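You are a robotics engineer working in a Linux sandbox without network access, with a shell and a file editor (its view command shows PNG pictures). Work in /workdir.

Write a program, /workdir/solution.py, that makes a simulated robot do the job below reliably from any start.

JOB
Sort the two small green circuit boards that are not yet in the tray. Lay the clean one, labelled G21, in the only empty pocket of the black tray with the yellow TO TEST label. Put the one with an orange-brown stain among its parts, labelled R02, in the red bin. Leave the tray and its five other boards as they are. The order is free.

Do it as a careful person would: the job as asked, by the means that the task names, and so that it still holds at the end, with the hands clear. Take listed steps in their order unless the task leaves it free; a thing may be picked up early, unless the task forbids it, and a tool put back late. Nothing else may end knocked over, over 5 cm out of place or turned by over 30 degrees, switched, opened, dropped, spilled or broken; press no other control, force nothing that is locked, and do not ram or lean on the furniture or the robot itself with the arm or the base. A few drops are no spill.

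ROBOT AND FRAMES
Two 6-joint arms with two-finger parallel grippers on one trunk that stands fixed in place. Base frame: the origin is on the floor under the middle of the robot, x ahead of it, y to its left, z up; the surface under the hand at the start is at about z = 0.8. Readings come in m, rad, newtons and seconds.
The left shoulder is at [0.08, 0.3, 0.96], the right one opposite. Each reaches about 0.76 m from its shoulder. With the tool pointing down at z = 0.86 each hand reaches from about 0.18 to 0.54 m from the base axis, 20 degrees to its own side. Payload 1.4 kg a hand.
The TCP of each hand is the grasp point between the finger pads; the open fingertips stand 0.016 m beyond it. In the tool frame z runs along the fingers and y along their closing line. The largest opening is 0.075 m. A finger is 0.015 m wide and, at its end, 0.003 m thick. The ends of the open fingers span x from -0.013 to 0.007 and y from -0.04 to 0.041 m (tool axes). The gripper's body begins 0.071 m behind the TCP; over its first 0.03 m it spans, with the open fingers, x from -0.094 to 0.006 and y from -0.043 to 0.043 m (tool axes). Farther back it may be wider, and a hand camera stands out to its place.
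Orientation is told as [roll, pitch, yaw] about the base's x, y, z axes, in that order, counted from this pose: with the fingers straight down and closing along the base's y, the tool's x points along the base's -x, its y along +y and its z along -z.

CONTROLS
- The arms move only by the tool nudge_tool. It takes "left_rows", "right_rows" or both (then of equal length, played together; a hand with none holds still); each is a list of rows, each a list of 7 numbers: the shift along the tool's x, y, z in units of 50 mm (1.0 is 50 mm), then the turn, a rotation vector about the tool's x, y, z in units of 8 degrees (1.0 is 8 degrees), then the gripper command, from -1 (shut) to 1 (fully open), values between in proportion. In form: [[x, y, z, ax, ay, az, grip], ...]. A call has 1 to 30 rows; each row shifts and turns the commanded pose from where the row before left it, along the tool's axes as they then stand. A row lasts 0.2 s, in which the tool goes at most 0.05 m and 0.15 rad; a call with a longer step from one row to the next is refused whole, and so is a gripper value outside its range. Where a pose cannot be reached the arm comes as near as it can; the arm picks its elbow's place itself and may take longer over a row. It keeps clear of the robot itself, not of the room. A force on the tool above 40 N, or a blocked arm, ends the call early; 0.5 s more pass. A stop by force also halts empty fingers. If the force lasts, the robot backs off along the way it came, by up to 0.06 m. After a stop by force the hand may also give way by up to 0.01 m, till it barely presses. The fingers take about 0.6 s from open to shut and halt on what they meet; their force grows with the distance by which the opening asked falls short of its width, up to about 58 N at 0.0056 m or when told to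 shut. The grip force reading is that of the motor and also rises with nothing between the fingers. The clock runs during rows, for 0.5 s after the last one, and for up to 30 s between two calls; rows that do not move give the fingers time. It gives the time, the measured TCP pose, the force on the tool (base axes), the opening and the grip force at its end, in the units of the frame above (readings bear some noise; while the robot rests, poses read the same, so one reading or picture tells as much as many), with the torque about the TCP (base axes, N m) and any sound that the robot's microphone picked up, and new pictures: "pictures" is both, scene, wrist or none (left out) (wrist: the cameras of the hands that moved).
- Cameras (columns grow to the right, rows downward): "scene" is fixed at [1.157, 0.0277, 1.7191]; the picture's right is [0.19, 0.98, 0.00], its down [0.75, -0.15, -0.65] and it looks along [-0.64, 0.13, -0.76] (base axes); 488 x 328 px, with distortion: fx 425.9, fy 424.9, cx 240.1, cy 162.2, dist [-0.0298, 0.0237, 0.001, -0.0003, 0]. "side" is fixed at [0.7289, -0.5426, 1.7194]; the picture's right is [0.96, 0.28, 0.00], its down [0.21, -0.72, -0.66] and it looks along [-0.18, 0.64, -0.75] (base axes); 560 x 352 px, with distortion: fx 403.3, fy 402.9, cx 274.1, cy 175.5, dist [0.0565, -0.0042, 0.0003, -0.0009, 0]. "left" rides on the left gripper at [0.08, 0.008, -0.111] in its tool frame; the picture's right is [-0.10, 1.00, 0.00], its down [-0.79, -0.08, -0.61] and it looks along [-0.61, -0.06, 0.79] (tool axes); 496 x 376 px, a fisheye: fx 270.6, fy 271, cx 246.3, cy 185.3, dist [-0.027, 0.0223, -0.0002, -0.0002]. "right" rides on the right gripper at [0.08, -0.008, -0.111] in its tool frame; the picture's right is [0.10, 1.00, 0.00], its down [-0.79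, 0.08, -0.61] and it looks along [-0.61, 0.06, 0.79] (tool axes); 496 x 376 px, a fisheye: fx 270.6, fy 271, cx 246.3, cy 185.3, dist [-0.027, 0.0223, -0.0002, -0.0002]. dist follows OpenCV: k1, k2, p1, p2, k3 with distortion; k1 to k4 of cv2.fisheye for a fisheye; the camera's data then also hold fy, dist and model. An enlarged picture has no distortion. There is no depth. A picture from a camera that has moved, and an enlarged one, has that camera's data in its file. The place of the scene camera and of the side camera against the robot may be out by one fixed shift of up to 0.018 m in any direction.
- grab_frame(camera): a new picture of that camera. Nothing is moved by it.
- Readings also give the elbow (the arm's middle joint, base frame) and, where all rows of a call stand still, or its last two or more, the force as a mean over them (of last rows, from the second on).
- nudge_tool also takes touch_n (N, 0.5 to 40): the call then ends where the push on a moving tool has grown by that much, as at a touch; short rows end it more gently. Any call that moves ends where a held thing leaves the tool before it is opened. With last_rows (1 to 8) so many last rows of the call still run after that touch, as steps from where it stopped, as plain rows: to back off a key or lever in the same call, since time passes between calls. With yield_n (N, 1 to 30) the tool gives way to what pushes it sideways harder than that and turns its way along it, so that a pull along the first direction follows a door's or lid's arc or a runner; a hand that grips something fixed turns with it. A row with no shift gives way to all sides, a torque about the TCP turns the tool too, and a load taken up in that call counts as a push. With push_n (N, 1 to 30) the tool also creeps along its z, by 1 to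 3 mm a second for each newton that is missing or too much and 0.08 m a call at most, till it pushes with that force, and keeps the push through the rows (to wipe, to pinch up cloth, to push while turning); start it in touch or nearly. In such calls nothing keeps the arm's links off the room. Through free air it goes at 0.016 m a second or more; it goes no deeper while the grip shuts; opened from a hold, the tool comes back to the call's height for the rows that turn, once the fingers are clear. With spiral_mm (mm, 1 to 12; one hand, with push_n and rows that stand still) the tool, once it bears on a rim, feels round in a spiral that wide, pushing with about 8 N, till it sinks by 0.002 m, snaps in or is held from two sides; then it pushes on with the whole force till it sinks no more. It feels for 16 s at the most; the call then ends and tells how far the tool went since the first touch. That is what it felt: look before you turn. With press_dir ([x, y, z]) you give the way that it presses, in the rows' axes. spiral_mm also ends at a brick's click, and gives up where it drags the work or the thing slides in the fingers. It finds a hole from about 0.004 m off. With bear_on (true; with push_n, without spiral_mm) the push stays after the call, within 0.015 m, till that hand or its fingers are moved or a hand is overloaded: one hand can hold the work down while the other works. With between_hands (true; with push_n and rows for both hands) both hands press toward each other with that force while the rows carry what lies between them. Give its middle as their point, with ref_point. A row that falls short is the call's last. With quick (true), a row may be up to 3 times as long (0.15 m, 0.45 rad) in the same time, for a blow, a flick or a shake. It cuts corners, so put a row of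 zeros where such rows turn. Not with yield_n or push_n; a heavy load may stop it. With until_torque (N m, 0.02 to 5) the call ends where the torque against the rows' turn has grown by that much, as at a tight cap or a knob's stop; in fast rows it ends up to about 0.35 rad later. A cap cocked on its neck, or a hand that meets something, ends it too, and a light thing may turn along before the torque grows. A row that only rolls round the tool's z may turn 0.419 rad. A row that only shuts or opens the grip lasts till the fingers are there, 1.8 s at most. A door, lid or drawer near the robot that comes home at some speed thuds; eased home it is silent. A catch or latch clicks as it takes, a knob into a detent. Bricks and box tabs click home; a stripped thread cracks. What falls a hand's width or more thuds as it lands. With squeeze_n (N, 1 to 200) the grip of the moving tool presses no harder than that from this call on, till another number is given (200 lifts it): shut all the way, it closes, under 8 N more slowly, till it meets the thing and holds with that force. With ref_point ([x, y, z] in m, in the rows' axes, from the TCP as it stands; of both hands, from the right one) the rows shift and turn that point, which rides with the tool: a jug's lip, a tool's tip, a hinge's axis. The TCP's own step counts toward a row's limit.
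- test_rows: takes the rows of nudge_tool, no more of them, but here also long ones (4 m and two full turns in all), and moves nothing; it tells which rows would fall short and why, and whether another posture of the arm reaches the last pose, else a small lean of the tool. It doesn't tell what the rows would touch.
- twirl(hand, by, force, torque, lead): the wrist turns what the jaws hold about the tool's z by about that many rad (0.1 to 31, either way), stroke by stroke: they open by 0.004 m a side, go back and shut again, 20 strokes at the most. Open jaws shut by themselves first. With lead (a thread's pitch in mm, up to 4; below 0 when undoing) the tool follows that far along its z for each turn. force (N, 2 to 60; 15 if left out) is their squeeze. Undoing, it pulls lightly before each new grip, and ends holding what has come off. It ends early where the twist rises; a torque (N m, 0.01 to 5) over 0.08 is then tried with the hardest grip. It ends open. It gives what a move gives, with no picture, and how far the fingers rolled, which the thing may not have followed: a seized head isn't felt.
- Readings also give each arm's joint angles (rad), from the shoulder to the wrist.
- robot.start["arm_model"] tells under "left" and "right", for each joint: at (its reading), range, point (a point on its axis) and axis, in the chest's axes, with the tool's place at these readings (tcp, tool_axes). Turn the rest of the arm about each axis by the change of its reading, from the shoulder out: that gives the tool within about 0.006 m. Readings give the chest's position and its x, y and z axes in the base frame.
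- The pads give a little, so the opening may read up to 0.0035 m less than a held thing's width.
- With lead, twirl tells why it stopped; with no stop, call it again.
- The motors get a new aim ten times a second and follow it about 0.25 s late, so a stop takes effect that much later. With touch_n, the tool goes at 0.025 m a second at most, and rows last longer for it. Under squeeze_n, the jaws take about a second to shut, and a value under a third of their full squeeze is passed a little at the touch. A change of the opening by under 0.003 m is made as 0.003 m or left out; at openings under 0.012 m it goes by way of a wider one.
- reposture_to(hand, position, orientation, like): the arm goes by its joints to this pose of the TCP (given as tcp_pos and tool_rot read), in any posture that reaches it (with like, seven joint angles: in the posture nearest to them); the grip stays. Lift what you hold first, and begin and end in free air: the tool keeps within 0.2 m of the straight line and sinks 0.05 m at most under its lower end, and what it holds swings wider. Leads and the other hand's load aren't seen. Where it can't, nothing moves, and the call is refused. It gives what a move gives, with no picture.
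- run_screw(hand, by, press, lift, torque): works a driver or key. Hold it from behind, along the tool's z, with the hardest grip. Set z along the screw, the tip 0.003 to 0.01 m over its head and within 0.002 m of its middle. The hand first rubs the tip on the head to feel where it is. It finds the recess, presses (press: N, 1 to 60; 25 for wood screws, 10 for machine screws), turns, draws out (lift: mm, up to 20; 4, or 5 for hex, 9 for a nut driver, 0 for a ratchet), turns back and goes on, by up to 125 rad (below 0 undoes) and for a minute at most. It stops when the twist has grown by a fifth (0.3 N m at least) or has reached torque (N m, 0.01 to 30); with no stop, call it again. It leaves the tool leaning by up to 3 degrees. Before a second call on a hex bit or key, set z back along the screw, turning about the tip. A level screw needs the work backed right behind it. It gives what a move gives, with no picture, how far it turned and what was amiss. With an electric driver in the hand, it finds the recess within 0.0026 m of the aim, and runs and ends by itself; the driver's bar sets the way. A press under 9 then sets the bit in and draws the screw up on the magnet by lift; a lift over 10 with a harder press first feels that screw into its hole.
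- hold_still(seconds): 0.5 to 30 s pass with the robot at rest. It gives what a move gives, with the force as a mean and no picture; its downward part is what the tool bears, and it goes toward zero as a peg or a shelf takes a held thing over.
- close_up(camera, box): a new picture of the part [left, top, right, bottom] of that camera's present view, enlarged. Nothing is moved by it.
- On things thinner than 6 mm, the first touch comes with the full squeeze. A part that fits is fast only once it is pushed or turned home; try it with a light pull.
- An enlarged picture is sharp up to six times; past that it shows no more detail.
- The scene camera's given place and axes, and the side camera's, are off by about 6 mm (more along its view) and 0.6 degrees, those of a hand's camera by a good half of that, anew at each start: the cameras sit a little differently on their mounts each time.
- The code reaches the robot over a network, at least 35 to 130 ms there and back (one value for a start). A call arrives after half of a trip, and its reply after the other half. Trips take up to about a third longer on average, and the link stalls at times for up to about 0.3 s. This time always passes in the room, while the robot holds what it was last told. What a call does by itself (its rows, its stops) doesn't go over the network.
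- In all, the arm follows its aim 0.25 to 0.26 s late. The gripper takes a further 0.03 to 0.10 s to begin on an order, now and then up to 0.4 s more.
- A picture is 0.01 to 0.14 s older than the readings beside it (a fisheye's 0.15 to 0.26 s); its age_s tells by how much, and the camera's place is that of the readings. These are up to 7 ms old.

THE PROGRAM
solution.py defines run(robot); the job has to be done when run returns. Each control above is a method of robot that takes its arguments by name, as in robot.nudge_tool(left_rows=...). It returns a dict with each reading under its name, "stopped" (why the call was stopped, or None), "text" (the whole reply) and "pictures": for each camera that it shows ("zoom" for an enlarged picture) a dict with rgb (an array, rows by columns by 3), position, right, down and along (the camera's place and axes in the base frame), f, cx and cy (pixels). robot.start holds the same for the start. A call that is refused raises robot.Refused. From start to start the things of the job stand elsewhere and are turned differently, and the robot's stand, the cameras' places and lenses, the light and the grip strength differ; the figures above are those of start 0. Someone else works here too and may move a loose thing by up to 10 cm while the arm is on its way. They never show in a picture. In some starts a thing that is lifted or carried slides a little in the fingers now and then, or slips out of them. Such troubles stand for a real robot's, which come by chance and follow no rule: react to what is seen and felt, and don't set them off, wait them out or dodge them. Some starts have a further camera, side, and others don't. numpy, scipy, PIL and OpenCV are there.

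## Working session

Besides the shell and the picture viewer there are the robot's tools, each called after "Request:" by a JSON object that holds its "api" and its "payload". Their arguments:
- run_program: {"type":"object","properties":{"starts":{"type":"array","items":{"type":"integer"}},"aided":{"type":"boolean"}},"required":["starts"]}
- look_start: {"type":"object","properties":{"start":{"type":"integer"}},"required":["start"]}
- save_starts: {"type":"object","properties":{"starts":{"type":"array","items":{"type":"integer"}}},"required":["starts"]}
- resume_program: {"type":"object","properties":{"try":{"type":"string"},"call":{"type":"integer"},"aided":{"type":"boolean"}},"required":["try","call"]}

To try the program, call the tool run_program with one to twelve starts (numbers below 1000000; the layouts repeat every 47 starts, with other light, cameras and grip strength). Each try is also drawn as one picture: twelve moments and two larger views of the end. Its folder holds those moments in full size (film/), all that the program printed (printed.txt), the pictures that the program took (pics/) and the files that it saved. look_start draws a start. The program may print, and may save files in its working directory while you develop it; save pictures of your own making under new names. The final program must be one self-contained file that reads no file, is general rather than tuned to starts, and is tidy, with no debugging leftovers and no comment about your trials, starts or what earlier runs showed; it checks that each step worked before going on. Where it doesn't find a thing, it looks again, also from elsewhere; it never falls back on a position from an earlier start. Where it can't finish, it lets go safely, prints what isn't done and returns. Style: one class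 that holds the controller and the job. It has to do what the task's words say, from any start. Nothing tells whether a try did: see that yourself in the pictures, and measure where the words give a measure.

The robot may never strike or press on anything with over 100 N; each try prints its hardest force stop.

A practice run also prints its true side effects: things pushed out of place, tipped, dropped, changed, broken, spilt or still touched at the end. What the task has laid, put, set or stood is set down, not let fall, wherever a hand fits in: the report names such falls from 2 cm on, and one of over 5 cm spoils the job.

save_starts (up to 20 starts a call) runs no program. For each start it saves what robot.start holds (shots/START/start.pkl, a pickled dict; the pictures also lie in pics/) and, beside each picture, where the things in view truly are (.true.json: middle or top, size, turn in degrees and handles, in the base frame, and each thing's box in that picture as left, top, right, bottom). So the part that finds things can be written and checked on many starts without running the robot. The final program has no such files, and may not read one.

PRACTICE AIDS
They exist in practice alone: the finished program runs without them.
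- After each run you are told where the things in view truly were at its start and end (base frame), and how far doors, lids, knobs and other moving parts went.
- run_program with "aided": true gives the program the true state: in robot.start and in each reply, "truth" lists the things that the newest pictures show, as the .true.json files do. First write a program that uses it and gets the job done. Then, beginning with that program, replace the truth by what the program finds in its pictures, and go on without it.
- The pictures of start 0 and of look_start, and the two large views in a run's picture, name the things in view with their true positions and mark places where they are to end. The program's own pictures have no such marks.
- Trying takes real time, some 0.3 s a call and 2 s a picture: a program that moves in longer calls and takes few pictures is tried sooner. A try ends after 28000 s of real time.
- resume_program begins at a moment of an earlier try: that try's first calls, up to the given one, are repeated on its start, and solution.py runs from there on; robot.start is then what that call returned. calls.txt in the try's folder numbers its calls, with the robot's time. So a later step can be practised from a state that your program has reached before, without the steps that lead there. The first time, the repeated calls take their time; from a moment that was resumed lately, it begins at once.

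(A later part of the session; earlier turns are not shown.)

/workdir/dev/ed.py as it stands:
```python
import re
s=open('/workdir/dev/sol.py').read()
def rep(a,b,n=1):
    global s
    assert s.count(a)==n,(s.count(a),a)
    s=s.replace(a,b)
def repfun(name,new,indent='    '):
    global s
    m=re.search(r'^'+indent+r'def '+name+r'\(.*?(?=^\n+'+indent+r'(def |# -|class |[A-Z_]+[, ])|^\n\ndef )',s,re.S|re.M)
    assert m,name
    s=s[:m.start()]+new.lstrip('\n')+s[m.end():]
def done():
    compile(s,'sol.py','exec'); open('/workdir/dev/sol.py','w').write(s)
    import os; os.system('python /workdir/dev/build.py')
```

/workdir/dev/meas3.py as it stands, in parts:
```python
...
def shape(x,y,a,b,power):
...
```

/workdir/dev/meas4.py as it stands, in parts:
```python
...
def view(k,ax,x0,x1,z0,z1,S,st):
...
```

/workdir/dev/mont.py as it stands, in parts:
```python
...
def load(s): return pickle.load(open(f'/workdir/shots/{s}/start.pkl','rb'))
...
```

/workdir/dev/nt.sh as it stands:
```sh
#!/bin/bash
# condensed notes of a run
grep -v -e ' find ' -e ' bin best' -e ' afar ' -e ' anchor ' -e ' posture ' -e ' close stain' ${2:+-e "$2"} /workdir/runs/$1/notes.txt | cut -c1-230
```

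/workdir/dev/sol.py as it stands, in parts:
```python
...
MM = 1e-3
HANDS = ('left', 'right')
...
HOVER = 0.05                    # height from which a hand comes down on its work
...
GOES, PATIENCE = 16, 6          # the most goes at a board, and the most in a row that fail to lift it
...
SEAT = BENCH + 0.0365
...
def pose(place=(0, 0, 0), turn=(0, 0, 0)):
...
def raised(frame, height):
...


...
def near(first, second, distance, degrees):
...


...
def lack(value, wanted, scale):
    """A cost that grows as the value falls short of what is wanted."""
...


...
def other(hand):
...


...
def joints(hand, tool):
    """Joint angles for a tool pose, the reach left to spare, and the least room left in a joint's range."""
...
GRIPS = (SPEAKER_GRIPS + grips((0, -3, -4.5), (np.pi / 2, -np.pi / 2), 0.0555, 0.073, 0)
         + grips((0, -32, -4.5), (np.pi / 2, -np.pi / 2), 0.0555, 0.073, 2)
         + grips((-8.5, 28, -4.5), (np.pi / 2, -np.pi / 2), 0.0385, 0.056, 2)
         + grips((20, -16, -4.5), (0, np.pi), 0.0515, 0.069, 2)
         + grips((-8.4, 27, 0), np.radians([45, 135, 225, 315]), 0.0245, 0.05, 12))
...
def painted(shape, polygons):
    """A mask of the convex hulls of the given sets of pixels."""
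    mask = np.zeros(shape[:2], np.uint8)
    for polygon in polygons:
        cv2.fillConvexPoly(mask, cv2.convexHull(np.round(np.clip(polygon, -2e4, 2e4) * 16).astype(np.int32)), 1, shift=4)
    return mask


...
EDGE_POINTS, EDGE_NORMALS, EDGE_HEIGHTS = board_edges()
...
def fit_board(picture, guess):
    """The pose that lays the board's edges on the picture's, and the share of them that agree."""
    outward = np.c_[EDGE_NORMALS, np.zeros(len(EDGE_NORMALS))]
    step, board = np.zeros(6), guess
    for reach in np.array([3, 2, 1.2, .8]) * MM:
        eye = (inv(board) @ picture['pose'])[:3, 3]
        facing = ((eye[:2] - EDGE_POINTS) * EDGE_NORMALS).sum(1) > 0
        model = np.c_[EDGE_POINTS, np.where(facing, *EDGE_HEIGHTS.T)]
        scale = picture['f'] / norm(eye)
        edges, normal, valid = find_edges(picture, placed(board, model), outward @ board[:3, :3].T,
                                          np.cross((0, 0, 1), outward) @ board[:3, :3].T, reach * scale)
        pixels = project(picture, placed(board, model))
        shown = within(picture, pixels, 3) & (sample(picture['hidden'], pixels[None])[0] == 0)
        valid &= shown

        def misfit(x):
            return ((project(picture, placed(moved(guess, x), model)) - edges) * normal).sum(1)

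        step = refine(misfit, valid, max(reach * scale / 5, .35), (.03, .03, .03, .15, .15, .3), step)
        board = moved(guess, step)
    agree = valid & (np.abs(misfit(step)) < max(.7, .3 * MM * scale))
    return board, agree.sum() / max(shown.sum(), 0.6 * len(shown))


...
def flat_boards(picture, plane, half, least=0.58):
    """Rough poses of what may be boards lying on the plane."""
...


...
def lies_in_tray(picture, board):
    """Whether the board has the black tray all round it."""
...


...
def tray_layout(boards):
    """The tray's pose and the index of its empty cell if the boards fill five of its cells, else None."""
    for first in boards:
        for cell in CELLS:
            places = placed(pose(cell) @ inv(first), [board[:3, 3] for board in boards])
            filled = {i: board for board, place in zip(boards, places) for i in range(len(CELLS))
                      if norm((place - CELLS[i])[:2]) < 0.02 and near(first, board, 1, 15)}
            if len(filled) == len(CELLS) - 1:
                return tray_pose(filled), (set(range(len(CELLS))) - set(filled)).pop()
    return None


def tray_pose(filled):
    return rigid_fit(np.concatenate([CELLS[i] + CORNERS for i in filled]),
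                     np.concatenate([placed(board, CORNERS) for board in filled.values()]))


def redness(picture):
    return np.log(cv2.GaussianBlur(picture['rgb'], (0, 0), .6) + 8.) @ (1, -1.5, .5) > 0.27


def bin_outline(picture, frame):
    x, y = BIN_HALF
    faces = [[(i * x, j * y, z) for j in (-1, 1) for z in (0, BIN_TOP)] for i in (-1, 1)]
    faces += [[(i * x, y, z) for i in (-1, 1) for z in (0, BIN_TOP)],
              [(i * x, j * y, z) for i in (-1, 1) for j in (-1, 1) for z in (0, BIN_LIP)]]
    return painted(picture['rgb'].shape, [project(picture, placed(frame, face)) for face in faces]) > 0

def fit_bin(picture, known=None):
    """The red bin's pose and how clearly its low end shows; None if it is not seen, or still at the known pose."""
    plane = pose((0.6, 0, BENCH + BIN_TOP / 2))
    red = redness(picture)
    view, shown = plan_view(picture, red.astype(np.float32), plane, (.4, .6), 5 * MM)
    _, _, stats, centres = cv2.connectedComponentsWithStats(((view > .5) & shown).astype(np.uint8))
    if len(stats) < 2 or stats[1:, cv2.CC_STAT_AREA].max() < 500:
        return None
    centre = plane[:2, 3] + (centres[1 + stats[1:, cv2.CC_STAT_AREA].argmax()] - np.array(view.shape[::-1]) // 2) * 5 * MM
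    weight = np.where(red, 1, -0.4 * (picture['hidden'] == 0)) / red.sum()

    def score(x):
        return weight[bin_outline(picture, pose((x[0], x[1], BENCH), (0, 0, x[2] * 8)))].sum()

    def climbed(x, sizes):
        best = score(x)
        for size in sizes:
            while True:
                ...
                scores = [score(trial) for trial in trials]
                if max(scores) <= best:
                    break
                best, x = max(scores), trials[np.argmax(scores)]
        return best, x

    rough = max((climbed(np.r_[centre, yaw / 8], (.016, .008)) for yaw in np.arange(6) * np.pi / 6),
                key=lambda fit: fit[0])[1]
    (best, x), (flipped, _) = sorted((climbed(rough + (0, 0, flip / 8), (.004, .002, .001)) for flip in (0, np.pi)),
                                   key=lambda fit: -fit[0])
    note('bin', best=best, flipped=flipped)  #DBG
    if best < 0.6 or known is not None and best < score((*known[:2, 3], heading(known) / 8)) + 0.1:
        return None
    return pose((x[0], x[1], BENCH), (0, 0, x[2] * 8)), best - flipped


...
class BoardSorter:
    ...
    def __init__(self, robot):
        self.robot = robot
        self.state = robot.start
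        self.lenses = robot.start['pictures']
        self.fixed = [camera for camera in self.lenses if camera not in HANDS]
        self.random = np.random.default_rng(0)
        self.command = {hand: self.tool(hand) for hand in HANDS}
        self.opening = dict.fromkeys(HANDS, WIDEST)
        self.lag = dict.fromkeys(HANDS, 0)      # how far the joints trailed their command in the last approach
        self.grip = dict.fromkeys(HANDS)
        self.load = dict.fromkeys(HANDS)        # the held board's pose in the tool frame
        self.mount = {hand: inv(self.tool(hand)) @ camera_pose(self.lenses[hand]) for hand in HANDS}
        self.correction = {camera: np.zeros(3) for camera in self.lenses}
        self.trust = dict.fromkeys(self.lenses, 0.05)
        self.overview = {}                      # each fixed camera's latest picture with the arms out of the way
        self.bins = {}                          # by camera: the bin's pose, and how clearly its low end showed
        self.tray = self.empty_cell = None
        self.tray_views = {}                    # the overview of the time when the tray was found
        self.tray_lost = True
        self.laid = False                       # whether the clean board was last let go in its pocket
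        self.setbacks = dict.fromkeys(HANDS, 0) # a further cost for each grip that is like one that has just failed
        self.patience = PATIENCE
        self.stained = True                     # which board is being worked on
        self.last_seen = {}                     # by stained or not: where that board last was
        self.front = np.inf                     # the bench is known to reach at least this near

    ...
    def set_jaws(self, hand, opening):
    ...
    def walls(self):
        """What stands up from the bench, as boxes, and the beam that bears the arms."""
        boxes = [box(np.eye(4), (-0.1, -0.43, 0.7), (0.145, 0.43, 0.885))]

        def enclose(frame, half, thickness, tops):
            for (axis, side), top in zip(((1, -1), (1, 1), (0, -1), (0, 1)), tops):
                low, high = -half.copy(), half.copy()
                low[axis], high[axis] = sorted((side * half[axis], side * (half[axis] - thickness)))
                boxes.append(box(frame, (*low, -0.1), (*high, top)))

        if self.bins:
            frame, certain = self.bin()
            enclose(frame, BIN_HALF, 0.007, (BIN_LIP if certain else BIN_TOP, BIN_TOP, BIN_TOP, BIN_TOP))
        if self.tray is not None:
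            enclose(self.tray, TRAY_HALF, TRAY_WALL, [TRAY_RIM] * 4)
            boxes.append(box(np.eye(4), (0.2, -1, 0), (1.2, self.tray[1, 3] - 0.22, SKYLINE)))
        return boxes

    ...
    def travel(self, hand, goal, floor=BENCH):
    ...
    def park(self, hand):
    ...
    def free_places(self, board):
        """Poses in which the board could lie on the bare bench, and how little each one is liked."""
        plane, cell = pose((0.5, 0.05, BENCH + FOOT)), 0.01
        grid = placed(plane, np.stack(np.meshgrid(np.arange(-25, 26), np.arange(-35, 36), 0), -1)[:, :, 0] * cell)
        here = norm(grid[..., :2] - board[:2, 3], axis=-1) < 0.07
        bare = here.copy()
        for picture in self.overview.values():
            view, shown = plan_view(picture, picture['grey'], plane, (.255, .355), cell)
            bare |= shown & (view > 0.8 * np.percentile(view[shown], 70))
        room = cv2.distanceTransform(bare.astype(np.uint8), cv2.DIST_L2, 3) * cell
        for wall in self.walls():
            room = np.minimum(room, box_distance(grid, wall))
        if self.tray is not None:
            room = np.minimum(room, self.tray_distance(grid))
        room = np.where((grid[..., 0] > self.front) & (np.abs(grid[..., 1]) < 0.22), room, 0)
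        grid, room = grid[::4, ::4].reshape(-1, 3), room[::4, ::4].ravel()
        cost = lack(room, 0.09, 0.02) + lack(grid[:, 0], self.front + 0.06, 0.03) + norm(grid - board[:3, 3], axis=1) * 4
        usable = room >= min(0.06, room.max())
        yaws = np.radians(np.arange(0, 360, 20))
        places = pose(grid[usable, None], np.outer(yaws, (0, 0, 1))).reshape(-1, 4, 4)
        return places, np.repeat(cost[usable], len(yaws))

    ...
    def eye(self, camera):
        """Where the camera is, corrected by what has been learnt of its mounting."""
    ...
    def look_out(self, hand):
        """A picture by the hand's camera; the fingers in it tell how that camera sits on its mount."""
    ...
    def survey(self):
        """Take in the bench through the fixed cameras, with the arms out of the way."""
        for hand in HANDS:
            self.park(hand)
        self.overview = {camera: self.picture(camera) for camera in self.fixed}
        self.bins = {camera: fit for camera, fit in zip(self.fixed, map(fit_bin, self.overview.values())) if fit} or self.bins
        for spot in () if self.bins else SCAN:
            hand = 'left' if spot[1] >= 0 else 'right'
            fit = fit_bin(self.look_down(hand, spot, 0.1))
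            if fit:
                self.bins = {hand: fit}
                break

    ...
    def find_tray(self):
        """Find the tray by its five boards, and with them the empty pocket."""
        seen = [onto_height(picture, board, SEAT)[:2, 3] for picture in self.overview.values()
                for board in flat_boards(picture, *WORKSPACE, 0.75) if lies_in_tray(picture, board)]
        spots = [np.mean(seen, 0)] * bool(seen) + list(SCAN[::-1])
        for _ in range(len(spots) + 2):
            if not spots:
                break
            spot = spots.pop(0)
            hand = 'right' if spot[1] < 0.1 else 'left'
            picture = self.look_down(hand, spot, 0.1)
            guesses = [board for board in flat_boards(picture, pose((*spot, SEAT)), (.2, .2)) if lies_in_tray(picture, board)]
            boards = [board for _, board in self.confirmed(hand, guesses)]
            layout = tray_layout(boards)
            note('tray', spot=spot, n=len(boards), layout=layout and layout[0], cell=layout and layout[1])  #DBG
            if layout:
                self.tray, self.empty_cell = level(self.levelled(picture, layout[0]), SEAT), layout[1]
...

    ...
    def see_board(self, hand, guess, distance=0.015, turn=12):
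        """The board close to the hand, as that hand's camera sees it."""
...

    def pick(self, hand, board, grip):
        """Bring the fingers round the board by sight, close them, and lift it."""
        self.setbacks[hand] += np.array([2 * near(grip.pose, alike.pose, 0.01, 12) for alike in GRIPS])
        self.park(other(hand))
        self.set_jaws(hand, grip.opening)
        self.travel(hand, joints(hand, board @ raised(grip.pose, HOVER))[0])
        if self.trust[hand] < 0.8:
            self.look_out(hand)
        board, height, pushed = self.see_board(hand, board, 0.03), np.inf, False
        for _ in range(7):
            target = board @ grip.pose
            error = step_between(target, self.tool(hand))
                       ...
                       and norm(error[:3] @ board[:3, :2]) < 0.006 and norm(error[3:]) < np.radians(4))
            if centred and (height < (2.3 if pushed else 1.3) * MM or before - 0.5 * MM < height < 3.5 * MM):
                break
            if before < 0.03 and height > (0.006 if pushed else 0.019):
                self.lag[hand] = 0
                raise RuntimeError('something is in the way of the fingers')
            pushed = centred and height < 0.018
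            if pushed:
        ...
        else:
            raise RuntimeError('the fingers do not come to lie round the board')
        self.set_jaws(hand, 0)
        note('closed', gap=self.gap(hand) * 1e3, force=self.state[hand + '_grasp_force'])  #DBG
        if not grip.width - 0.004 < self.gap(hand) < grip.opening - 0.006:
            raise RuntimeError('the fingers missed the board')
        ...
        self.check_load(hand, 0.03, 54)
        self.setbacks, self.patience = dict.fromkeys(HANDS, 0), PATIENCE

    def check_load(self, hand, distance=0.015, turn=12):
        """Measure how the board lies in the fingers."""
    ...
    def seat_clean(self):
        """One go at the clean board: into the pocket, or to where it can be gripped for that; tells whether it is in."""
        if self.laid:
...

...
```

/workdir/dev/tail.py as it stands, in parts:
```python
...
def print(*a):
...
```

```bash
cd /workdir/dev; cp tail_plain.py tail.py; cat > e12.py <<'EOF'
from ed import *
rep("""        self.setbacks[hand] += np.array([2 * near(grip.pose, alike.pose, 0.01, 12) for alike in GRIPS])
        self.park(other(hand))
        self.set_jaws(hand, grip.opening)
        self.travel(hand, joints(hand, board @ raised(grip.pose, HOVER))[0])
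        if self.trust[hand] < 0.8:
            self.look_out(hand)
        board, height, pushed = self.see_board(hand, board, 0.03), np.inf, False
        for _ in range(7):
""","""@@STRADDLE""")
rep("""    def pick(self, hand, board, grip):
        \"\"\"Bring the fingers round the board by sight, close them, and lift it.\"\"\"
@@STRADDLE""","""    def straddle(self, hand, board, grip):
        \"\"\"Bring the open fingers down round the board by sight; gives its pose, or None if they don't get there.\"\"\"
        height, pushed = np.inf, False
        for _ in range(7):
""")
rep("""before - 0.5 * MM < height < 3.5 * MM):
                break
""","""before - 0.5 * MM < height < 3.5 * MM):
                return board
""")
rep("""                self.lag[hand] = 0
                raise RuntimeError('something is in the way of the fingers')
""","""                break
""")
rep("""        else:
            raise RuntimeError('the fingers do not come to lie round the board')
        self.set_jaws(hand, 0)
""","""        return None

    def pick(self, hand, board, grip):
        \"\"\"Take the board with that grip, lift it, and see that it has come along.\"\"\"
        alike = np.array([near(grip.pose, rival.pose, 0.015, 22) for rival in GRIPS])
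        self.setbacks[hand] += 1.5 * alike
        self.park(other(hand))
        self.set_jaws(hand, grip.opening)
        self.travel(hand, joints(hand, board @ raised(grip.pose, HOVER))[0])
        if self.trust[hand] < 0.8:
            self.look_out(hand)
        board = self.straddle(hand, self.see_board(hand, board, 0.03), grip)
        if board is None:
            self.setbacks[hand] += 8 * alike
            self.lag[hand] = 0
            raise RuntimeError('the fingers do not get round the board')
        self.set_jaws(hand, 0)
""")
rep("""        self.setbacks = dict.fromkeys(HANDS, 0) # a further cost for each grip that is like one that has just failed
""","""        self.setbacks = {}                      # by hand: a further cost for the grips like those that just failed
""")
rep("""        self.setbacks, self.patience = dict.fromkeys(HANDS, 0), PATIENCE

    def check_load""","""        self.take_heart()

    def take_heart(self):
        self.setbacks, self.patience = dict.fromkeys(HANDS, 0), PATIENCE

    def check_load""")
rep("""            self.patience = PATIENCE
            for _ in range(GOES):""","""            self.take_heart()
            for _ in range(GOES):""")
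rep("take_heart()\n\n","forget_setbacks()\n\n"); rep("def take_heart","def forget_setbacks"); rep("self.take_heart()","self.forget_setbacks()")
rep("""        cv2.fillConvexPoly(mask, cv2.convexHull(np.round(np.clip(polygon, -2e4, 2e4) * 16).astype(np.int32)), 1, shift=4)
""","""        hull = cv2.convexHull(np.round(np.clip(polygon, -2e4, 2e4) * 16).astype(np.int32))
        cv2.fillConvexPoly(mask, hull, 1, shift=4)
""")
rep("""        facing = ((eye[:2] - EDGE_POINTS) * EDGE_NORMALS).sum(1) > 0
        model = np.c_[EDGE_POINTS, np.where(facing, *EDGE_HEIGHTS.T)]
""","""        foot_shows = ((eye[:2] - EDGE_POINTS) * EDGE_NORMALS).sum(1) > 0
        model = np.c_[EDGE_POINTS, np.where(foot_shows, *EDGE_HEIGHTS.T)]
""")
rep("""    centre = plane[:2, 3] + (centres[1 + stats[1:, cv2.CC_STAT_AREA].argmax()] - np.array(view.shape[::-1]) // 2) * 5 * MM
""","""    largest = 1 + stats[1:, cv2.CC_STAT_AREA].argmax()
    centre = plane[:2, 3] + (centres[largest] - np.array(view.shape[::-1]) // 2) * 5 * MM
""")
rep("""for flip in (0, np.pi)),
                                   key=""","""for flip in (0, np.pi)),
                                     key=""")
rep("""        cost = lack(room, 0.09, 0.02) + lack(grid[:, 0], self.front + 0.06, 0.03) + norm(grid - board[:3, 3], axis=1) * 4
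""","""        away = norm(grid - board[:3, 3], axis=1)
        cost = lack(room, 0.09, 0.02) + lack(grid[:, 0], self.front + 0.06, 0.03) + 4 * away
""")
rep("""        self.bins = {camera: fit for camera, fit in zip(self.fixed, map(fit_bin, self.overview.values())) if fit} or self.bins
""","""        fits = {camera: fit_bin(picture) for camera, picture in self.overview.items()}
        self.bins = {camera: fit for camera, fit in fits.items() if fit} or self.bins
""")
rep("""            guesses = [board for board in flat_boards(picture, pose((*spot, SEAT)), (.2, .2)) if lies_in_tray(picture, board)]
""","""            guesses = [board for board in flat_boards(picture, pose((*spot, SEAT)), (.2, .2))
                       if lies_in_tray(picture, board)]
""")
rep("One go at the clean board: into the pocket, or to where it can be gripped for that; tells whether it is in.","One go at the clean board: into the pocket, or to a place for another grip; tells whether it is in.")
rep("What stands up from the bench, as boxes, and the beam that bears the arms.","Boxes to keep clear of: the beam that bears the arms, the bin's and tray's walls, and all beyond the tray.")
done()
EOF
python e12.py; python build.py final; awk 'length>120 {print NR": "length}' ../solution.py | tr '\n' ' '; python -m pyflakes ../solution.py 2>&1 | head; python build.py; sed -n '/def straddle/,/def check_load/p' sol.py | grep -v '#DBG'
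```

```text
1527 lines
unused: []
1454 lines
unused: []
python3.13: No module named pyflakes
1527 lines
unused: []
    def straddle(self, hand, board, grip):
        """Bring the open fingers down round the board by sight; gives its pose, or None if they don't get there."""
        height, pushed = np.inf, False
        for _ in range(7):
            target = board @ grip.pose
            error = step_between(target, self.tool(hand))
            height, before = error[:3] @ board[:3, 2], height
            centred = (abs(error[:3] @ target[:3, 1]) < (grip.opening - grip.width) / 2 - 0.003
                       and norm(error[:3] @ board[:3, :2]) < 0.006 and norm(error[3:]) < np.radians(4))
            if centred and (height < (2.3 if pushed else 1.3) * MM or before - 0.5 * MM < height < 3.5 * MM):
                return board
            if before < 0.03 and height > (0.006 if pushed else 0.019):
                break
            pushed = centred and height < 0.018
            if pushed:
                self.rise(hand, -height - 0.003, board[:3, 2])
            else:
                self.approach(hand, board @ raised(grip.pose, 0.013))
            board = self.see_board(hand, board)
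        return None

    def pick(self, hand, board, grip):
        """Take the board with that grip, lift it, and see that it has come along."""
        alike = np.array([near(grip.pose, rival.pose, 0.015, 22) for rival in GRIPS])
        self.setbacks[hand] += 1.5 * alike
        self.park(other(hand))
        self.set_jaws(hand, grip.opening)
        self.travel(hand, joints(hand, board @ raised(grip.pose, HOVER))[0])
        if self.trust[hand] < 0.8:
            self.look_out(hand)
        board = self.straddle(hand, self.see_board(hand, board, 0.03), grip)
        if board is None:
            self.setbacks[hand] += 8 * alike
            self.lag[hand] = 0
            raise RuntimeError('the fingers do not get round the board')
        self.set_jaws(hand, 0)
        if not grip.width - 0.004 < self.gap(hand) < grip.opening - 0.006:
            raise RuntimeError('the fingers missed the board')
        self.grip[hand], self.load[hand], self.laid = grip, inv(self.tool(hand)) @ board, False
        self.rise(hand, HOVER)
        self.check_load(hand, 0.03, 54)
        self.forget_setbacks()

    def forget_setbacks(self):
        self.setbacks, self.patience = dict.fromkeys(HANDS, 0), PATIENCE

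    def check_load(self, hand, distance=0.015, turn=12):
```

Request:
{"api": "run_program", "payload": {"starts": [25,26,27,28,30,31,32,33,22], "aided": true}}

```text
start 25: the program ran to its end; ended at 190 s after 142 calls; force stops 0; side effects: none; picture: runs/019_start25/film.png
truly, at the start (base frame, m): circuit board middle [0.52, 0.066, 0.808], turned 135.0 degrees; feed tray free pocket top [0.496, -0.103, 0.832], turned 180.0 degrees; circuit board middle [0.385, 0.325, 0.805], turned -99.0 degrees; reject bin middle [0.582, 0.384, 0.862], turned -7.0 degrees; circuit board middle [0.497, -0.207, 0.837], turned 180.0 degrees; circuit board middle [0.57, -0.206, 0.837], turned -180.0 degrees; small board tray middle [0.57, -0.155, 0.832], turned 180.0 degrees; rework mat middle [0.48, 0.095, 0.801], turned -180.0 degrees; circuit board middle [0.57, -0.103, 0.837], turned 180.0 degrees; circuit board middle [0.643, -0.206, 0.837], turned -180.0 degrees; circuit board middle [0.644, -0.104, 0.837], turned 180.0 degrees; nest brush middle [0.72, 0.43, 0.824], turned -168.0 degrees; near tester start button middle [0.602, -0.682, 0.931], slid to -0.0 (shut 0.0, open 0.004)
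truly, at the end (base frame, m): circuit board middle [0.496, -0.101, 0.837], turned 180.0 degrees; feed tray free pocket top [0.496, -0.104, 0.832], turned -180.0 degrees; circuit board middle [0.571, 0.403, 0.809], turned -93.0 degrees; reject bin middle [0.582, 0.384, 0.863], turned -6.0 degrees; circuit board middle [0.497, -0.207, 0.837], turned -180.0 degrees; near tester start button middle [0.602, -0.682, 0.931], slid to -0.0 (shut 0.0, open 0.004); near tester reset button middle [0.602, -0.728, 0.931], slid to -0.0 (shut 0.0, open 0.004)
truly, parts that move: near tester start button slides from 0 (shut) to 4 (open) mm: -0 at the start, -0 to -0 on the way, -0 at the end; near tester reset button slides from 0 (shut) to 4 (open) mm: -0 at the start, -0 to -0 on the way, -0 at the end
calls 143 pictures 77 real 270 s cpu 41

start 26: the program ran to its end; ended at 215 s after 147 calls; force stops 0; side effects: none; picture: runs/019_start26/film.png
truly, at the start (base frame, m): circuit board middle [0.541, 0.066, 0.808], turned 119.0 degrees; feed tray free pocket top [0.549, -0.148, 0.832], turned 180.0 degrees; circuit board middle [0.371, 0.232, 0.805], turned -115.0 degrees; reject bin middle [0.79, 0.273, 0.862], turned -16.0 degrees; circuit board middle [0.55, -0.252, 0.837], turned 180.0 degrees; circuit board middle [0.623, -0.251, 0.837], turned -180.0 degrees; small board tray middle [0.623, -0.2, 0.832], turned 180.0 degrees; circuit board middle [0.623, -0.148, 0.837], turned 180.0 degrees; rework mat middle [0.533, 0.05, 0.801], turned 180.0 degrees; circuit board middle [0.696, -0.251, 0.837], turned -180.0 degrees; circuit board middle [0.697, -0.149, 0.837], turned 180.0 degrees; nest brush middle [0.72, 0.48, 0.824], turned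 -168.0 degrees; near tester start button middle [0.602, -0.632, 0.931], slid to -0.0 (shut 0.0, open 0.004); near tester power switch middle [0.666, -0.623, 0.936], turned to 90.0 degrees (shut 0.0, open 90.0); near tester reset button middle [0.602, -0.678, 0.931], slid to -0.0 (shut 0.0, open 0.004)
truly, at the end (base frame, m): circuit board middle [0.551, -0.148, 0.837], turned -180.0 degrees; feed tray free pocket top [0.549, -0.149, 0.832], turned -180.0 degrees; circuit board middle [0.795, 0.32, 0.809], turned 107.0 degrees; reject bin middle [0.79, 0.273, 0.863], turned -16.0 degrees; near tester start button middle [0.602, -0.632, 0.931], slid to -0.0 (shut 0.0, open 0.004); circuit board middle [0.55, -0.252, 0.837], turned -180.0 degrees; near tester reset button middle [0.602, -0.678, 0.931], slid to -0.0 (shut 0.0, open 0.004)
truly, parts that move: near tester start button slides from 0 (shut) to 4 (open) mm: -0 at the start, -0 to -0 on the way, -0 at the end; near tester power switch turns from 0 (shut) to 90 (open) degrees: 90 at the start, 90 to 90 on the way, 90 at the end; near tester reset button slides from 0 (shut) to 4 (open) mm: -0 at the start, -0 to -0 on the way, -0 at the end; main switch turns from 0 (shut) to 90 (open) degrees: 90 at the start, 90 to 90 on the way, 90 at the end; near tester probe nest slides from 0 (shut) to 4 (open) mm: -0 at the start, -0 to -0 on the way, -0 at the end; tray clamp air switch turns from 0 (shut) to 90 (open) degrees: 0 at the start, 0 to 0 on the way, 0 at the end; spray bottle trigger turns from 0 (shut) to 20 (open) degrees: -0 at the start, -0 to -0 on the way, -0 at the end
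62 Trouble: the board is not where it was.
calls 148 pictures 78 real 330 s cpu 56

start 27: the program ran to its end; ended at 185 s after 142 calls; force stops 0; side effects: none; picture: runs/019_start27/film.png
truly, at the start (base frame, m): circuit board middle [0.522, -0.017, 0.808], turned -56.0 degrees; feed tray free pocket top [0.536, -0.198, 0.832], turned 180.0 degrees; circuit board middle [0.429, 0.144, 0.805], turned 69.0 degrees; reject bin middle [0.707, 0.232, 0.862], turned 102.0 degrees; circuit board middle [0.537, -0.302, 0.837], turned 180.0 degrees; circuit board middle [0.61, -0.301, 0.837], turned -180.0 degrees; small board tray middle [0.61, -0.25, 0.832], turned 180.0 degrees; circuit board middle [0.61, -0.198, 0.837], turned 180.0 degrees; nest brush middle [0.62, 0.43, 0.824], turned -168.0 degrees; circuit board middle [0.683, -0.301, 0.837], turned -180.0 degrees; circuit board middle [0.684, -0.199, 0.837], turned 180.0 degrees; rework mat middle [0.52, 0.0, 0.801], turned -180.0 degrees; near tester start button middle [0.502, -0.682, 0.931], slid to -0.0 (shut 0.0, open 0.004); sponge middle [0.78, 0.43, 0.816]; near tester power switch middle [0.566, -0.673, 0.936], turned to 90.0 degrees (shut 0.0, open 90.0)
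truly, at the end (base frame, m): circuit board middle [0.539, -0.198, 0.837], turned -180.0 degrees; feed tray free pocket top [0.536, -0.199, 0.832], turned -180.0 degrees; circuit board middle [0.739, 0.227, 0.809], turned -11.0 degrees; reject bin middle [0.707, 0.232, 0.863], turned 102.0 degrees; near tester start button middle [0.502, -0.682, 0.931], slid to -0.0 (shut 0.0, open 0.004); near tester reset button middle [0.502, -0.728, 0.931], slid to -0.0 (shut 0.0, open 0.004); circuit board middle [0.537, -0.302, 0.837], turned -180.0 degrees; near tester power switch middle [0.566, -0.673, 0.936], turned to 90.0 degrees (shut 0.0, open 90.0); nest brush middle [0.62, 0.43, 0.824], turned -168.0 degrees; circuit board middle [0.61, -0.302, 0.837], turned -180.0 degrees
truly, parts that move: near tester start button slides from 0 (shut) to 4 (open) mm: -0 at the start, -0 to -0 on the way, -0 at the end; near tester power switch turns from 0 (shut) to 90 (open) degrees: 90 at the start, 90 to 90 on the way, 90 at the end; main switch turns from 0 (shut) to 90 (open) degrees: 90 at the start, 90 to 90 on the way, 90 at the end; near tester probe nest slides from 0 (shut) to 4 (open) mm: -0 at the start, -0 to -0 on the way, -0 at the end; tray clamp air switch turns from 0 (shut) to 90 (open) degrees: 0 at the start, 0 to 0 on the way, 0 at the end; near tester reset button slides from 0 (shut) to 4 (open) mm: -0 at the start, -0 to -0 on the way, -0 at the end; spray bottle trigger turns from 0 (shut) to 20 (open) degrees: -0 at the start, -0 to -0 on the way, -0 at the end
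calls 143 pictures 77 real 275 s cpu 41

start 28: the program ran to its end; ended at 199 s after 142 calls; force stops 0; side effects: none; picture: runs/019_start28/film.png
truly, at the start (base frame, m): circuit board middle [0.41, 0.02, 0.808], turned 18.0 degrees; feed tray free pocket top [0.485, -0.198, 0.832], turned 180.0 degrees; circuit board middle [0.417, 0.185, 0.805], turned -38.0 degrees; reject bin middle [0.702, 0.213, 0.862], turned 171.0 degrees; circuit board middle [0.486, -0.302, 0.837], turned 180.0 degrees; circuit board middle [0.559, -0.301, 0.837], turned -180.0 degrees; small board tray middle [0.559, -0.25, 0.832], turned 180.0 degrees; circuit board middle [0.559, -0.198, 0.837], turned 180.0 degrees; circuit board middle [0.632, -0.301, 0.837], turned -180.0 degrees; circuit board middle [0.633, -0.199, 0.837], turned 180.0 degrees; nest brush middle [0.67, 0.43, 0.824], turned -168.0 degrees; rework mat middle [0.469, 0.0, 0.801], turned -180.0 degrees; near tester start button middle [0.552, -0.682, 0.931], slid to -0.0 (shut 0.0, open 0.004); near tester power switch middle [0.616, -0.673, 0.936], turned to 90.0 degrees (shut 0.0, open 90.0)
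truly, at the end (base frame, m): circuit board middle [0.484, -0.199, 0.837], turned -179.0 degrees; feed tray free pocket top [0.485, -0.199, 0.832], turned -180.0 degrees; circuit board middle [0.667, 0.202, 0.809], turned -12.0 degrees; reject bin middle [0.702, 0.213, 0.863], turned 171.0 degrees; circuit board middle [0.486, -0.302, 0.837], turned -180.0 degrees; near tester start button middle [0.552, -0.682, 0.931], slid to -0.0 (shut 0.0, open 0.004); circuit board middle [0.559, -0.302, 0.837], turned -180.0 degrees; near tester reset button middle [0.552, -0.728, 0.931], slid to -0.0 (shut 0.0, open 0.004); small board tray middle [0.559, -0.251, 0.832], turned -180.0 degrees; near tester power switch middle [0.616, -0.673, 0.936], turned to 90.0 degrees (shut 0.0, open 90.0); circuit board middle [0.559, -0.199, 0.837], turned 180.0 degrees
truly, parts that move: near tester start button slides from 0 (shut) to 4 (open) mm: -0 at the start, -0 to -0 on the way, -0 at the end; near tester power switch turns from 0 (shut) to 90 (open) degrees: 90 at the start, 90 to 90 on the way, 90 at the end; near tester reset button slides from 0 (shut) to 4 (open) mm: -0 at the start, -0 to -0 on the way, -0 at the end; near tester probe nest slides from 0 (shut) to 4 (open) mm: -0 at the start, -0 to -0 on the way, -0 at the end; main switch turns from 0 (shut) to 90 (open) degrees: 90 at the start, 90 to 90 on the way, 90 at the end; tray clamp air switch turns from 0 (shut) to 90 (open) degrees: 0 at the start, 0 to 0 on the way, 0 at the end; spray bottle trigger turns from 0 (shut) to 20 (open) degrees: -0 at the start, -0 to -0 on the way, -0 at the end
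calls 143 pictures 74 real 286 s cpu 40

start 30: the program ran to its end; ended at 204 s after 146 calls; force stops 0; side effects: none; picture: runs/019_start30/film.png
truly, at the start (base frame, m): circuit board middle [0.47, 0.031, 0.808], turned 97.0 degrees; feed tray free pocket top [0.456, -0.198, 0.832], turned 180.0 degrees; circuit board middle [0.303, 0.165, 0.805], turned -66.0 degrees; reject bin middle [0.735, 0.224, 0.862], turned -143.0 degrees; circuit board middle [0.457, -0.302, 0.837], turned 180.0 degrees; circuit board middle [0.53, -0.301, 0.837], turned -180.0 degrees; small board tray middle [0.53, -0.25, 0.832], turned 180.0 degrees; circuit board middle [0.53, -0.198, 0.837], turned 180.0 degrees; circuit board middle [0.603, -0.301, 0.837], turned -180.0 degrees; circuit board middle [0.604, -0.199, 0.837], turned 180.0 degrees; nest brush middle [0.62, 0.43, 0.824], turned -168.0 degrees; rework mat middle [0.44, 0.0, 0.801], turned 180.0 degrees; near tester start button middle [0.502, -0.682, 0.931], slid to -0.0 (shut 0.0, open 0.004); sponge middle [0.78, 0.43, 0.816]; near tester power switch middle [0.566, -0.673, 0.936], turned to 90.0 degrees (shut 0.0, open 90.0); near tester reset button middle [0.502, -0.728, 0.931], slid to -0.0 (shut 0.0, open 0.004)
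truly, at the end (base frame, m): circuit board middle [0.455, -0.198, 0.837], turned -179.0 degrees; feed tray free pocket top [0.456, -0.199, 0.832], turned -180.0 degrees; circuit board middle [0.713, 0.228, 0.809], turned -29.0 degrees; reject bin middle [0.735, 0.224, 0.863], turned -143.0 degrees; circuit board middle [0.457, -0.302, 0.837], turned -180.0 degrees; near tester start button middle [0.502, -0.682, 0.931], slid to -0.0 (shut 0.0, open 0.004); near tester reset button middle [0.502, -0.728, 0.931], slid to -0.0 (shut 0.0, open 0.004); circuit board middle [0.529, -0.302, 0.837], turned -180.0 degrees; near tester power switch middle [0.566, -0.673, 0.936], turned to 90.0 degrees (shut 0.0, open 90.0); small board tray middle [0.53, -0.251, 0.832], turned -180.0 degrees; nest brush middle [0.62, 0.43, 0.824], turned -168.0 degrees; circuit board middle [0.53, -0.199, 0.837], turned 180.0 degrees; circuit board middle [0.603, -0.302, 0.837], turned -179.0 degrees
truly, parts that move: near tester start button slides from 0 (shut) to 4 (open) mm: -0 at the start, -0 to -0 on the way, -0 at the end; near tester power switch turns from 0 (shut) to 90 (open) degrees: 90 at the start, 90 to 90 on the way, 90 at the end; near tester reset button slides from 0 (shut) to 4 (open) mm: -0 at the start, -0 to -0 on the way, -0 at the end; main switch turns from 0 (shut) to 90 (open) degrees: 90 at the start, 90 to 90 on the way, 90 at the end; near tester probe nest slides from 0 (shut) to 4 (open) mm: -0 at the start, -0 to -0 on the way, -0 at the end; spray bottle trigger turns from 0 (shut) to 20 (open) degrees: -0 at the start, -0 to -0 on the way, -0 at the end; tray clamp air switch turns from 0 (shut) to 90 (open) degrees: 0 at the start, 0 to 0 on the way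, 0 at the end
30 Trouble: the board is not where it was.
calls 147 pictures 79 real 299 s cpu 55

start 31: the program ran to its end; ended at 145 s after 112 calls; force stops 0; side effects: none; picture: runs/019_start31/film.png
truly, at the start (base frame, m): circuit board middle [0.31, -0.034, 0.808], turned -32.0 degrees; feed tray free pocket top [0.384, -0.198, 0.832], turned 180.0 degrees; circuit board middle [0.328, 0.234, 0.805], turned 10.0 degrees; reject bin middle [0.511, 0.284, 0.862], turned -153.0 degrees; circuit board middle [0.385, -0.302, 0.837], turned 180.0 degrees; circuit board middle [0.458, -0.301, 0.837], turned -180.0 degrees; small board tray middle [0.458, -0.25, 0.832], turned 180.0 degrees; circuit board middle [0.458, -0.198, 0.837], turned 180.0 degrees; circuit board middle [0.531, -0.301, 0.837], turned -180.0 degrees; circuit board middle [0.532, -0.199, 0.837], turned 180.0 degrees; rework mat middle [0.368, 0.0, 0.801], turned 180.0 degrees; nest brush middle [0.67, 0.43, 0.824], turned -168.0 degrees; near tester start button middle [0.552, -0.682, 0.931], slid to -0.0 (shut 0.0, open 0.004); near tester power switch middle [0.616, -0.673, 0.936], turned to 90.0 degrees (shut 0.0, open 90.0)
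truly, at the end (base frame, m): circuit board middle [0.385, -0.198, 0.837], turned 179.0 degrees; feed tray free pocket top [0.384, -0.199, 0.832], turned -180.0 degrees; circuit board middle [0.465, 0.257, 0.809], turned 119.0 degrees; reject bin middle [0.479, 0.246, 0.863], turned -155.0 degrees; circuit board middle [0.385, -0.302, 0.837], turned -180.0 degrees; circuit board middle [0.458, -0.302, 0.837], turned -180.0 degrees; small board tray middle [0.458, -0.251, 0.832], turned -180.0 degrees; near tester start button middle [0.552, -0.682, 0.931], slid to -0.0 (shut 0.0, open 0.004); circuit board middle [0.531, -0.302, 0.837], turned -179.0 degrees; circuit board middle [0.458, -0.198, 0.837], turned 180.0 degrees; near tester reset button middle [0.552, -0.728, 0.931], slid to -0.0 (shut 0.0, open 0.004); near tester power switch middle [0.616, -0.673, 0.936], turned to 90.0 degrees (shut 0.0, open 90.0); circuit board middle [0.532, -0.199, 0.837], turned 180.0 degrees
truly, parts that move: near tester start button slides from 0 (shut) to 4 (open) mm: -0 at the start, -0 to -0 on the way, -0 at the end; near tester power switch turns from 0 (shut) to 90 (open) degrees: 90 at the start, 90 to 90 on the way, 90 at the end; near tester reset button slides from 0 (shut) to 4 (open) mm: -0 at the start, -0 to -0 on the way, -0 at the end
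calls 113 pictures 64 real 233 s cpu 36

start 32: the program ran to its end; ended at 287 s after 235 calls; force stops 0; side effects: none; picture: runs/019_start32/film.png
truly, at the start (base frame, m): circuit board middle [0.576, 0.088, 0.808], turned 3.0 degrees; feed tray free pocket top [0.523, -0.148, 0.832], turned 180.0 degrees; circuit board middle [0.394, 0.328, 0.805], turned -170.0 degrees; reject bin middle [0.667, 0.273, 0.862], turned -63.0 degrees; circuit board middle [0.524, -0.252, 0.837], turned 180.0 degrees; circuit board middle [0.597, -0.251, 0.837], turned -180.0 degrees; small board tray middle [0.597, -0.2, 0.832], turned 180.0 degrees; circuit board middle [0.597, -0.148, 0.837], turned 180.0 degrees; circuit board middle [0.67, -0.251, 0.837], turned -180.0 degrees; rework mat middle [0.507, 0.05, 0.801], turned 180.0 degrees; circuit board middle [0.671, -0.149, 0.837], turned 180.0 degrees; nest brush middle [0.67, 0.48, 0.824], turned -168.0 degrees; near tester start button middle [0.552, -0.632, 0.931], slid to -0.0 (shut 0.0, open 0.004); near tester power switch middle [0.616, -0.623, 0.936], turned to 90.0 degrees (shut 0.0, open 90.0)
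truly, at the end (base frame, m): circuit board middle [0.523, -0.146, 0.837], turned 180.0 degrees; feed tray free pocket top [0.523, -0.148, 0.832], turned -180.0 degrees; circuit board middle [0.639, 0.265, 0.809], turned 26.0 degrees; reject bin middle [0.668, 0.276, 0.863], turned -63.0 degrees; near tester start button middle [0.552, -0.632, 0.931], slid to -0.0 (shut 0.0, open 0.004); circuit board middle [0.524, -0.252, 0.837], turned 180.0 degrees; near tester power switch middle [0.616, -0.623, 0.936], turned to 90.0 degrees (shut 0.0, open 90.0); circuit board middle [0.597, -0.251, 0.837], turned -180.0 degrees
truly, parts that move: near tester start button slides from 0 (shut) to 4 (open) mm: -0 at the start, -0 to -0 on the way, -0 at the end; near tester power switch turns from 0 (shut) to 90 (open) degrees: 90 at the start, 90 to 90 on the way, 90 at the end; main switch turns from 0 (shut) to 90 (open) degrees: 90 at the start, 90 to 90 on the way, 90 at the end; near tester probe nest slides from 0 (shut) to 4 (open) mm: -0 at the start, -0 to -0 on the way, -0 at the end; spray bottle trigger turns from 0 (shut) to 20 (open) degrees: -0 at the start, -0 to -0 on the way, -0 at the end; tray clamp air switch turns from 0 (shut) to 90 (open) degrees: 0 at the start, 0 to 0 on the way, 0 at the end
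68 Trouble: the board slipped out of the fingers.
calls 236 pictures 138 real 416 s cpu 60

start 33: the program ran to its end; ended at 164 s after 127 calls; force stops 0; side effects: none; picture: runs/019_start33/film.png
truly, at the start (base frame, m): circuit board middle [0.481, 0.046, 0.808], turned -122.0 degrees; feed tray free pocket top [0.525, -0.198, 0.832], turned 180.0 degrees; circuit board middle [0.345, 0.251, 0.805], turned 47.0 degrees; reject bin middle [0.55, 0.284, 0.862], turned 24.0 degrees; circuit board middle [0.526, -0.302, 0.837], turned 180.0 degrees; circuit board middle [0.599, -0.301, 0.837], turned -180.0 degrees; small board tray middle [0.599, -0.25, 0.832], turned 180.0 degrees; circuit board middle [0.599, -0.198, 0.837], turned 180.0 degrees; circuit board middle [0.672, -0.301, 0.837], turned -180.0 degrees; circuit board middle [0.673, -0.199, 0.837], turned 180.0 degrees; rework mat middle [0.509, 0.0, 0.801], turned -180.0 degrees; near tester start button middle [0.602, -0.682, 0.931], slid to -0.0 (shut 0.0, open 0.004); nest brush middle [0.72, 0.43, 0.824], turned -168.0 degrees
truly, at the end (base frame, m): circuit board middle [0.526, -0.199, 0.837], turned 179.0 degrees; feed tray free pocket top [0.525, -0.2, 0.832], turned -180.0 degrees; circuit board middle [0.543, 0.272, 0.809], turned -64.0 degrees; reject bin middle [0.55, 0.284, 0.863], turned 24.0 degrees; circuit board middle [0.526, -0.303, 0.837], turned -180.0 degrees; near tester start button middle [0.602, -0.682, 0.931], slid to -0.0 (shut 0.0, open 0.004); circuit board middle [0.599, -0.303, 0.837], turned -180.0 degrees; near tester reset button middle [0.602, -0.728, 0.931], slid to -0.0 (shut 0.0, open 0.004); small board tray middle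 [0.599, -0.252, 0.832], turned -180.0 degrees
truly, parts that move: near tester start button slides from 0 (shut) to 4 (open) mm: -0 at the start, -0 to -0 on the way, -0 at the end; near tester power switch turns from 0 (shut) to 90 (open) degrees: 90 at the start, 90 to 90 on the way, 90 at the end; near tester reset button slides from 0 (shut) to 4 (open) mm: -0 at the start, -0 to -0 on the way, -0 at the end
29 Trouble: the board is not where it was.
calls 128 pictures 73 real 250 s cpu 38

start 22: the program ran to its end; ended at 207 s after 154 calls; force stops 0; side effects: none; picture: runs/019_start22/film.png
truly, at the start (base frame, m): circuit board middle [0.344, -0.038, 0.808], turned 96.0 degrees; feed tray free pocket top [0.415, -0.198, 0.832], turned 180.0 degrees; circuit board middle [0.285, 0.283, 0.805], turned 8.0 degrees; reject bin middle [0.655, 0.199, 0.862], turned -102.0 degrees; circuit board middle [0.416, -0.302, 0.837], turned 180.0 degrees; circuit board middle [0.489, -0.301, 0.837], turned -180.0 degrees; small board tray middle [0.489, -0.25, 0.832], turned 180.0 degrees; circuit board middle [0.489, -0.198, 0.837], turned 180.0 degrees; circuit board middle [0.562, -0.301, 0.837], turned -180.0 degrees; circuit board middle [0.563, -0.199, 0.837], turned 180.0 degrees; nest brush middle [0.67, 0.43, 0.824], turned -168.0 degrees; rework mat middle [0.399, 0.0, 0.801], turned 180.0 degrees; near tester start button middle [0.552, -0.682, 0.931], slid to -0.0 (shut 0.0, open 0.004); near tester power switch middle [0.616, -0.673, 0.936], turned to 90.0 degrees (shut 0.0, open 90.0)
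truly, at the end (base frame, m): circuit board middle [0.416, -0.196, 0.837], turned -179.0 degrees; feed tray free pocket top [0.415, -0.198, 0.832], turned -180.0 degrees; circuit board middle [0.622, 0.19, 0.809], turned -6.0 degrees; reject bin middle [0.655, 0.199, 0.863], turned -102.0 degrees; circuit board middle [0.416, -0.302, 0.837], turned 180.0 degrees; circuit board middle [0.489, -0.302, 0.837], turned -180.0 degrees; small board tray middle [0.489, -0.25, 0.832], turned -180.0 degrees; near tester start button middle [0.552, -0.682, 0.931], slid to -0.0 (shut 0.0, open 0.004); circuit board middle [0.562, -0.302, 0.837], turned -179.0 degrees; circuit board middle [0.489, -0.198, 0.837], turned 180.0 degrees; near tester reset button middle [0.552, -0.728, 0.931], slid to -0.0 (shut 0.0, open 0.004); near tester power switch middle [0.616, -0.673, 0.936], turned to 90.0 degrees (shut 0.0, open 90.0); circuit board middle [0.563, -0.199, 0.837], turned 180.0 degrees
truly, parts that move: near tester start button slides from 0 (shut) to 4 (open) mm: -0 at the start, -0 to -0 on the way, -0 at the end; near tester power switch turns from 0 (shut) to 90 (open) degrees: 90 at the start, 90 to 90 on the way, 90 at the end; near tester reset button slides from 0 (shut) to 4 (open) mm: -0 at the start, -0 to -0 on the way, -0 at the end
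26 Trouble: the board is not where it was.
calls 155 pictures 85 real 317 s cpu 60
```

```bash
cd /workdir/dev; python - <<'EOF'
import pickle,numpy as np
for r in ('019_start31','019_start32','019_start25'):
    L=pickle.load(open(f'/workdir/runs/{r}/log.pkl','rb')); prev=None
    for i,(n,k,o) in enumerate(L):
        if 'left_tcp_pos' in o: tcp=np.array(o['left_tcp_pos'])
        for t in o.get('truth') or []:
            if t['name']=='reject bin':
                c=np.array(t['centre'])
                if prev is not None and np.abs(c-prev)[:2].max()>.0015: print(r,'calls',last,'->',i,'bin',prev,c,'left tcp',ptcp.round(2),tcp.round(2))
                prev,last,ptcp=c,i,tcp
EOF
./nt.sh 019_start31 | grep -e ' release' -e ' travel hand=left' | head -9 | cut -c1-140; ./nt.sh 019_start32 | grep -e ' release' -e ' plan' -e PRINT -e lined -e ' down' -e seated| cut -c1-150
```

```text
019_start31 calls 22 -> 23 bin [0.511 0.284 0.862] [0.479 0.246 0.863] left tcp [0.4  0.25 1.01] [0.33 0.23 0.87]
019_start32 calls 63 -> 64 bin [0.667 0.273 0.863] [0.668 0.276 0.863] left tcp [0.56 0.11 0.85] [0.57 0.11 0.83]
  3 travel hand=left way=0 swing=[0 0] room=0.0745 cost=0.725
 17 travel hand=left way=1 swing=[0 0] room=0.0349 cost=1.26
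 23 travel hand=left way=0 swing=[0 0] room=0.0284 cost=2.28
 33 release z=0.0243 tilt=29.5 apart=0.0173 inside=0.0348
 33 travel hand=left way=1 swing=[0.35 0.1] room=0.0284 cost=9.91
 37 release z=0.0216 tilt=28.4 apart=0.0168 inside=0.0325
 37 travel hand=left way=1 swing=[0 0] room=0.0245 cost=1.06
 46 released true=[ 12.1 -16.7 -33. ] y118.0 t27 lead=(0.8 -0.5 -0.5|0.3 -0.1 -0.0)
 48 travel hand=left way=0 swing=[0 0] room=0.0507 cost=0.896
 33 release z=0.027 tilt=27.8 apart=0.0164 inside=0.0334
 42 released true=[-12.3 -30.8 -24. ] y26.0 t30 lead=(-0.1 2.1 -8.0|-0.0 0.8 -0.1)
 55 plan costs=[inf 12 24.9] hand=left grip=speaker+180 lean 35 place=<0.4500 0.0200 0.8045 y-100.0 t0.0> n=630
 68 PRINT text=Trouble: the board slipped out of the fingers.
 79 plan costs=[inf 12.6 22.4] hand=left grip=edge-2:+180 lean 30 place=<0.4500 0.0200 0.8045 y-120.0 t0.0> n=648
107 plan costs=[3.52] hand=right grip=speaker+0 lean 25 n=648
141 lined offsets=[2.07 22.5] aim=<0.5290 -0.1385 0.8465 y178.6 t5.0> pocket=(-0.6 -0.0 -0.1|0.9 -0.3 0.3)
149 lined offsets=[1.01 12.7] aim=<0.5283 -0.1388 0.8469 y178.8 t5.0> pocket=(-0.2 0.0 0.4|0.1 0.0 0.1)
151 down aside=2.83 above=6.94 lead=(2.3 -4.8 -11.1|-0.5 0.8 -0.3)
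162 lined offsets=[0.627 25] aim=<0.5285 -0.1383 0.8473 y178.8 t5.1> pocket=(-0.1 0.1 0.0|0.0 -0.1 0.0)
170 lined offsets=[0.962 11.1] aim=<0.5279 -0.1387 0.8474 y178.8 t5.1> pocket=(0.3 0.0 -0.1|-0.1 0.1 -0.1)
172 down aside=3.84 above=6.72 lead=(1.7 -5.3 -9.5|-0.6 0.7 -0.4)
183 lined offsets=[0.475 24.8] aim=<0.5279 -0.1375 0.8485 y178.6 t4.8> pocket=(-0.0 0.1 0.5|0.1 0.2 -0.0)
191 lined offsets=[1.26 11.8] aim=<0.5276 -0.1381 0.8481 y178.7 t4.9> pocket=(0.0 -0.1 -0.3|0.1 -0.2 0.1)
199 lined offsets=[3 16.1] aim=<0.5276 -0.1383 0.8481 y178.8 t5.0> pocket=(0.2 0.1 0.2|-0.0 -0.0 -0.0)
207 lined offsets=[2.81 8.73] aim=<0.5271 -0.1385 0.8482 y179.0 t5.2> pocket=(0.1 -0.0 -0.5|-0.1 -0.3 0.1)
216 lined offsets=[2.25 15.1] aim=<0.5274 -0.1386 0.8480 y178.9 t5.1> pocket=(0.1 0.1 0.2|-0.0 0.1 -0.0)
224 lined offsets=[0.361 12.1] aim=<0.5274 -0.1388 0.8479 y178.9 t5.3> pocket=(0.1 0.0 -0.0|-0.0 0.0 0.0)
226 down aside=0.767 above=-0.151 lead=(3.2 -3.0 -4.6|-0.2 0.4 -0.2)
234 seated offset=(0.7 -2.9 -0.3|0.5 -0.3 -0.1) worst=[0.751 2.99 0.749] true=[ 0. -2.  5.] y180.0 t0
```

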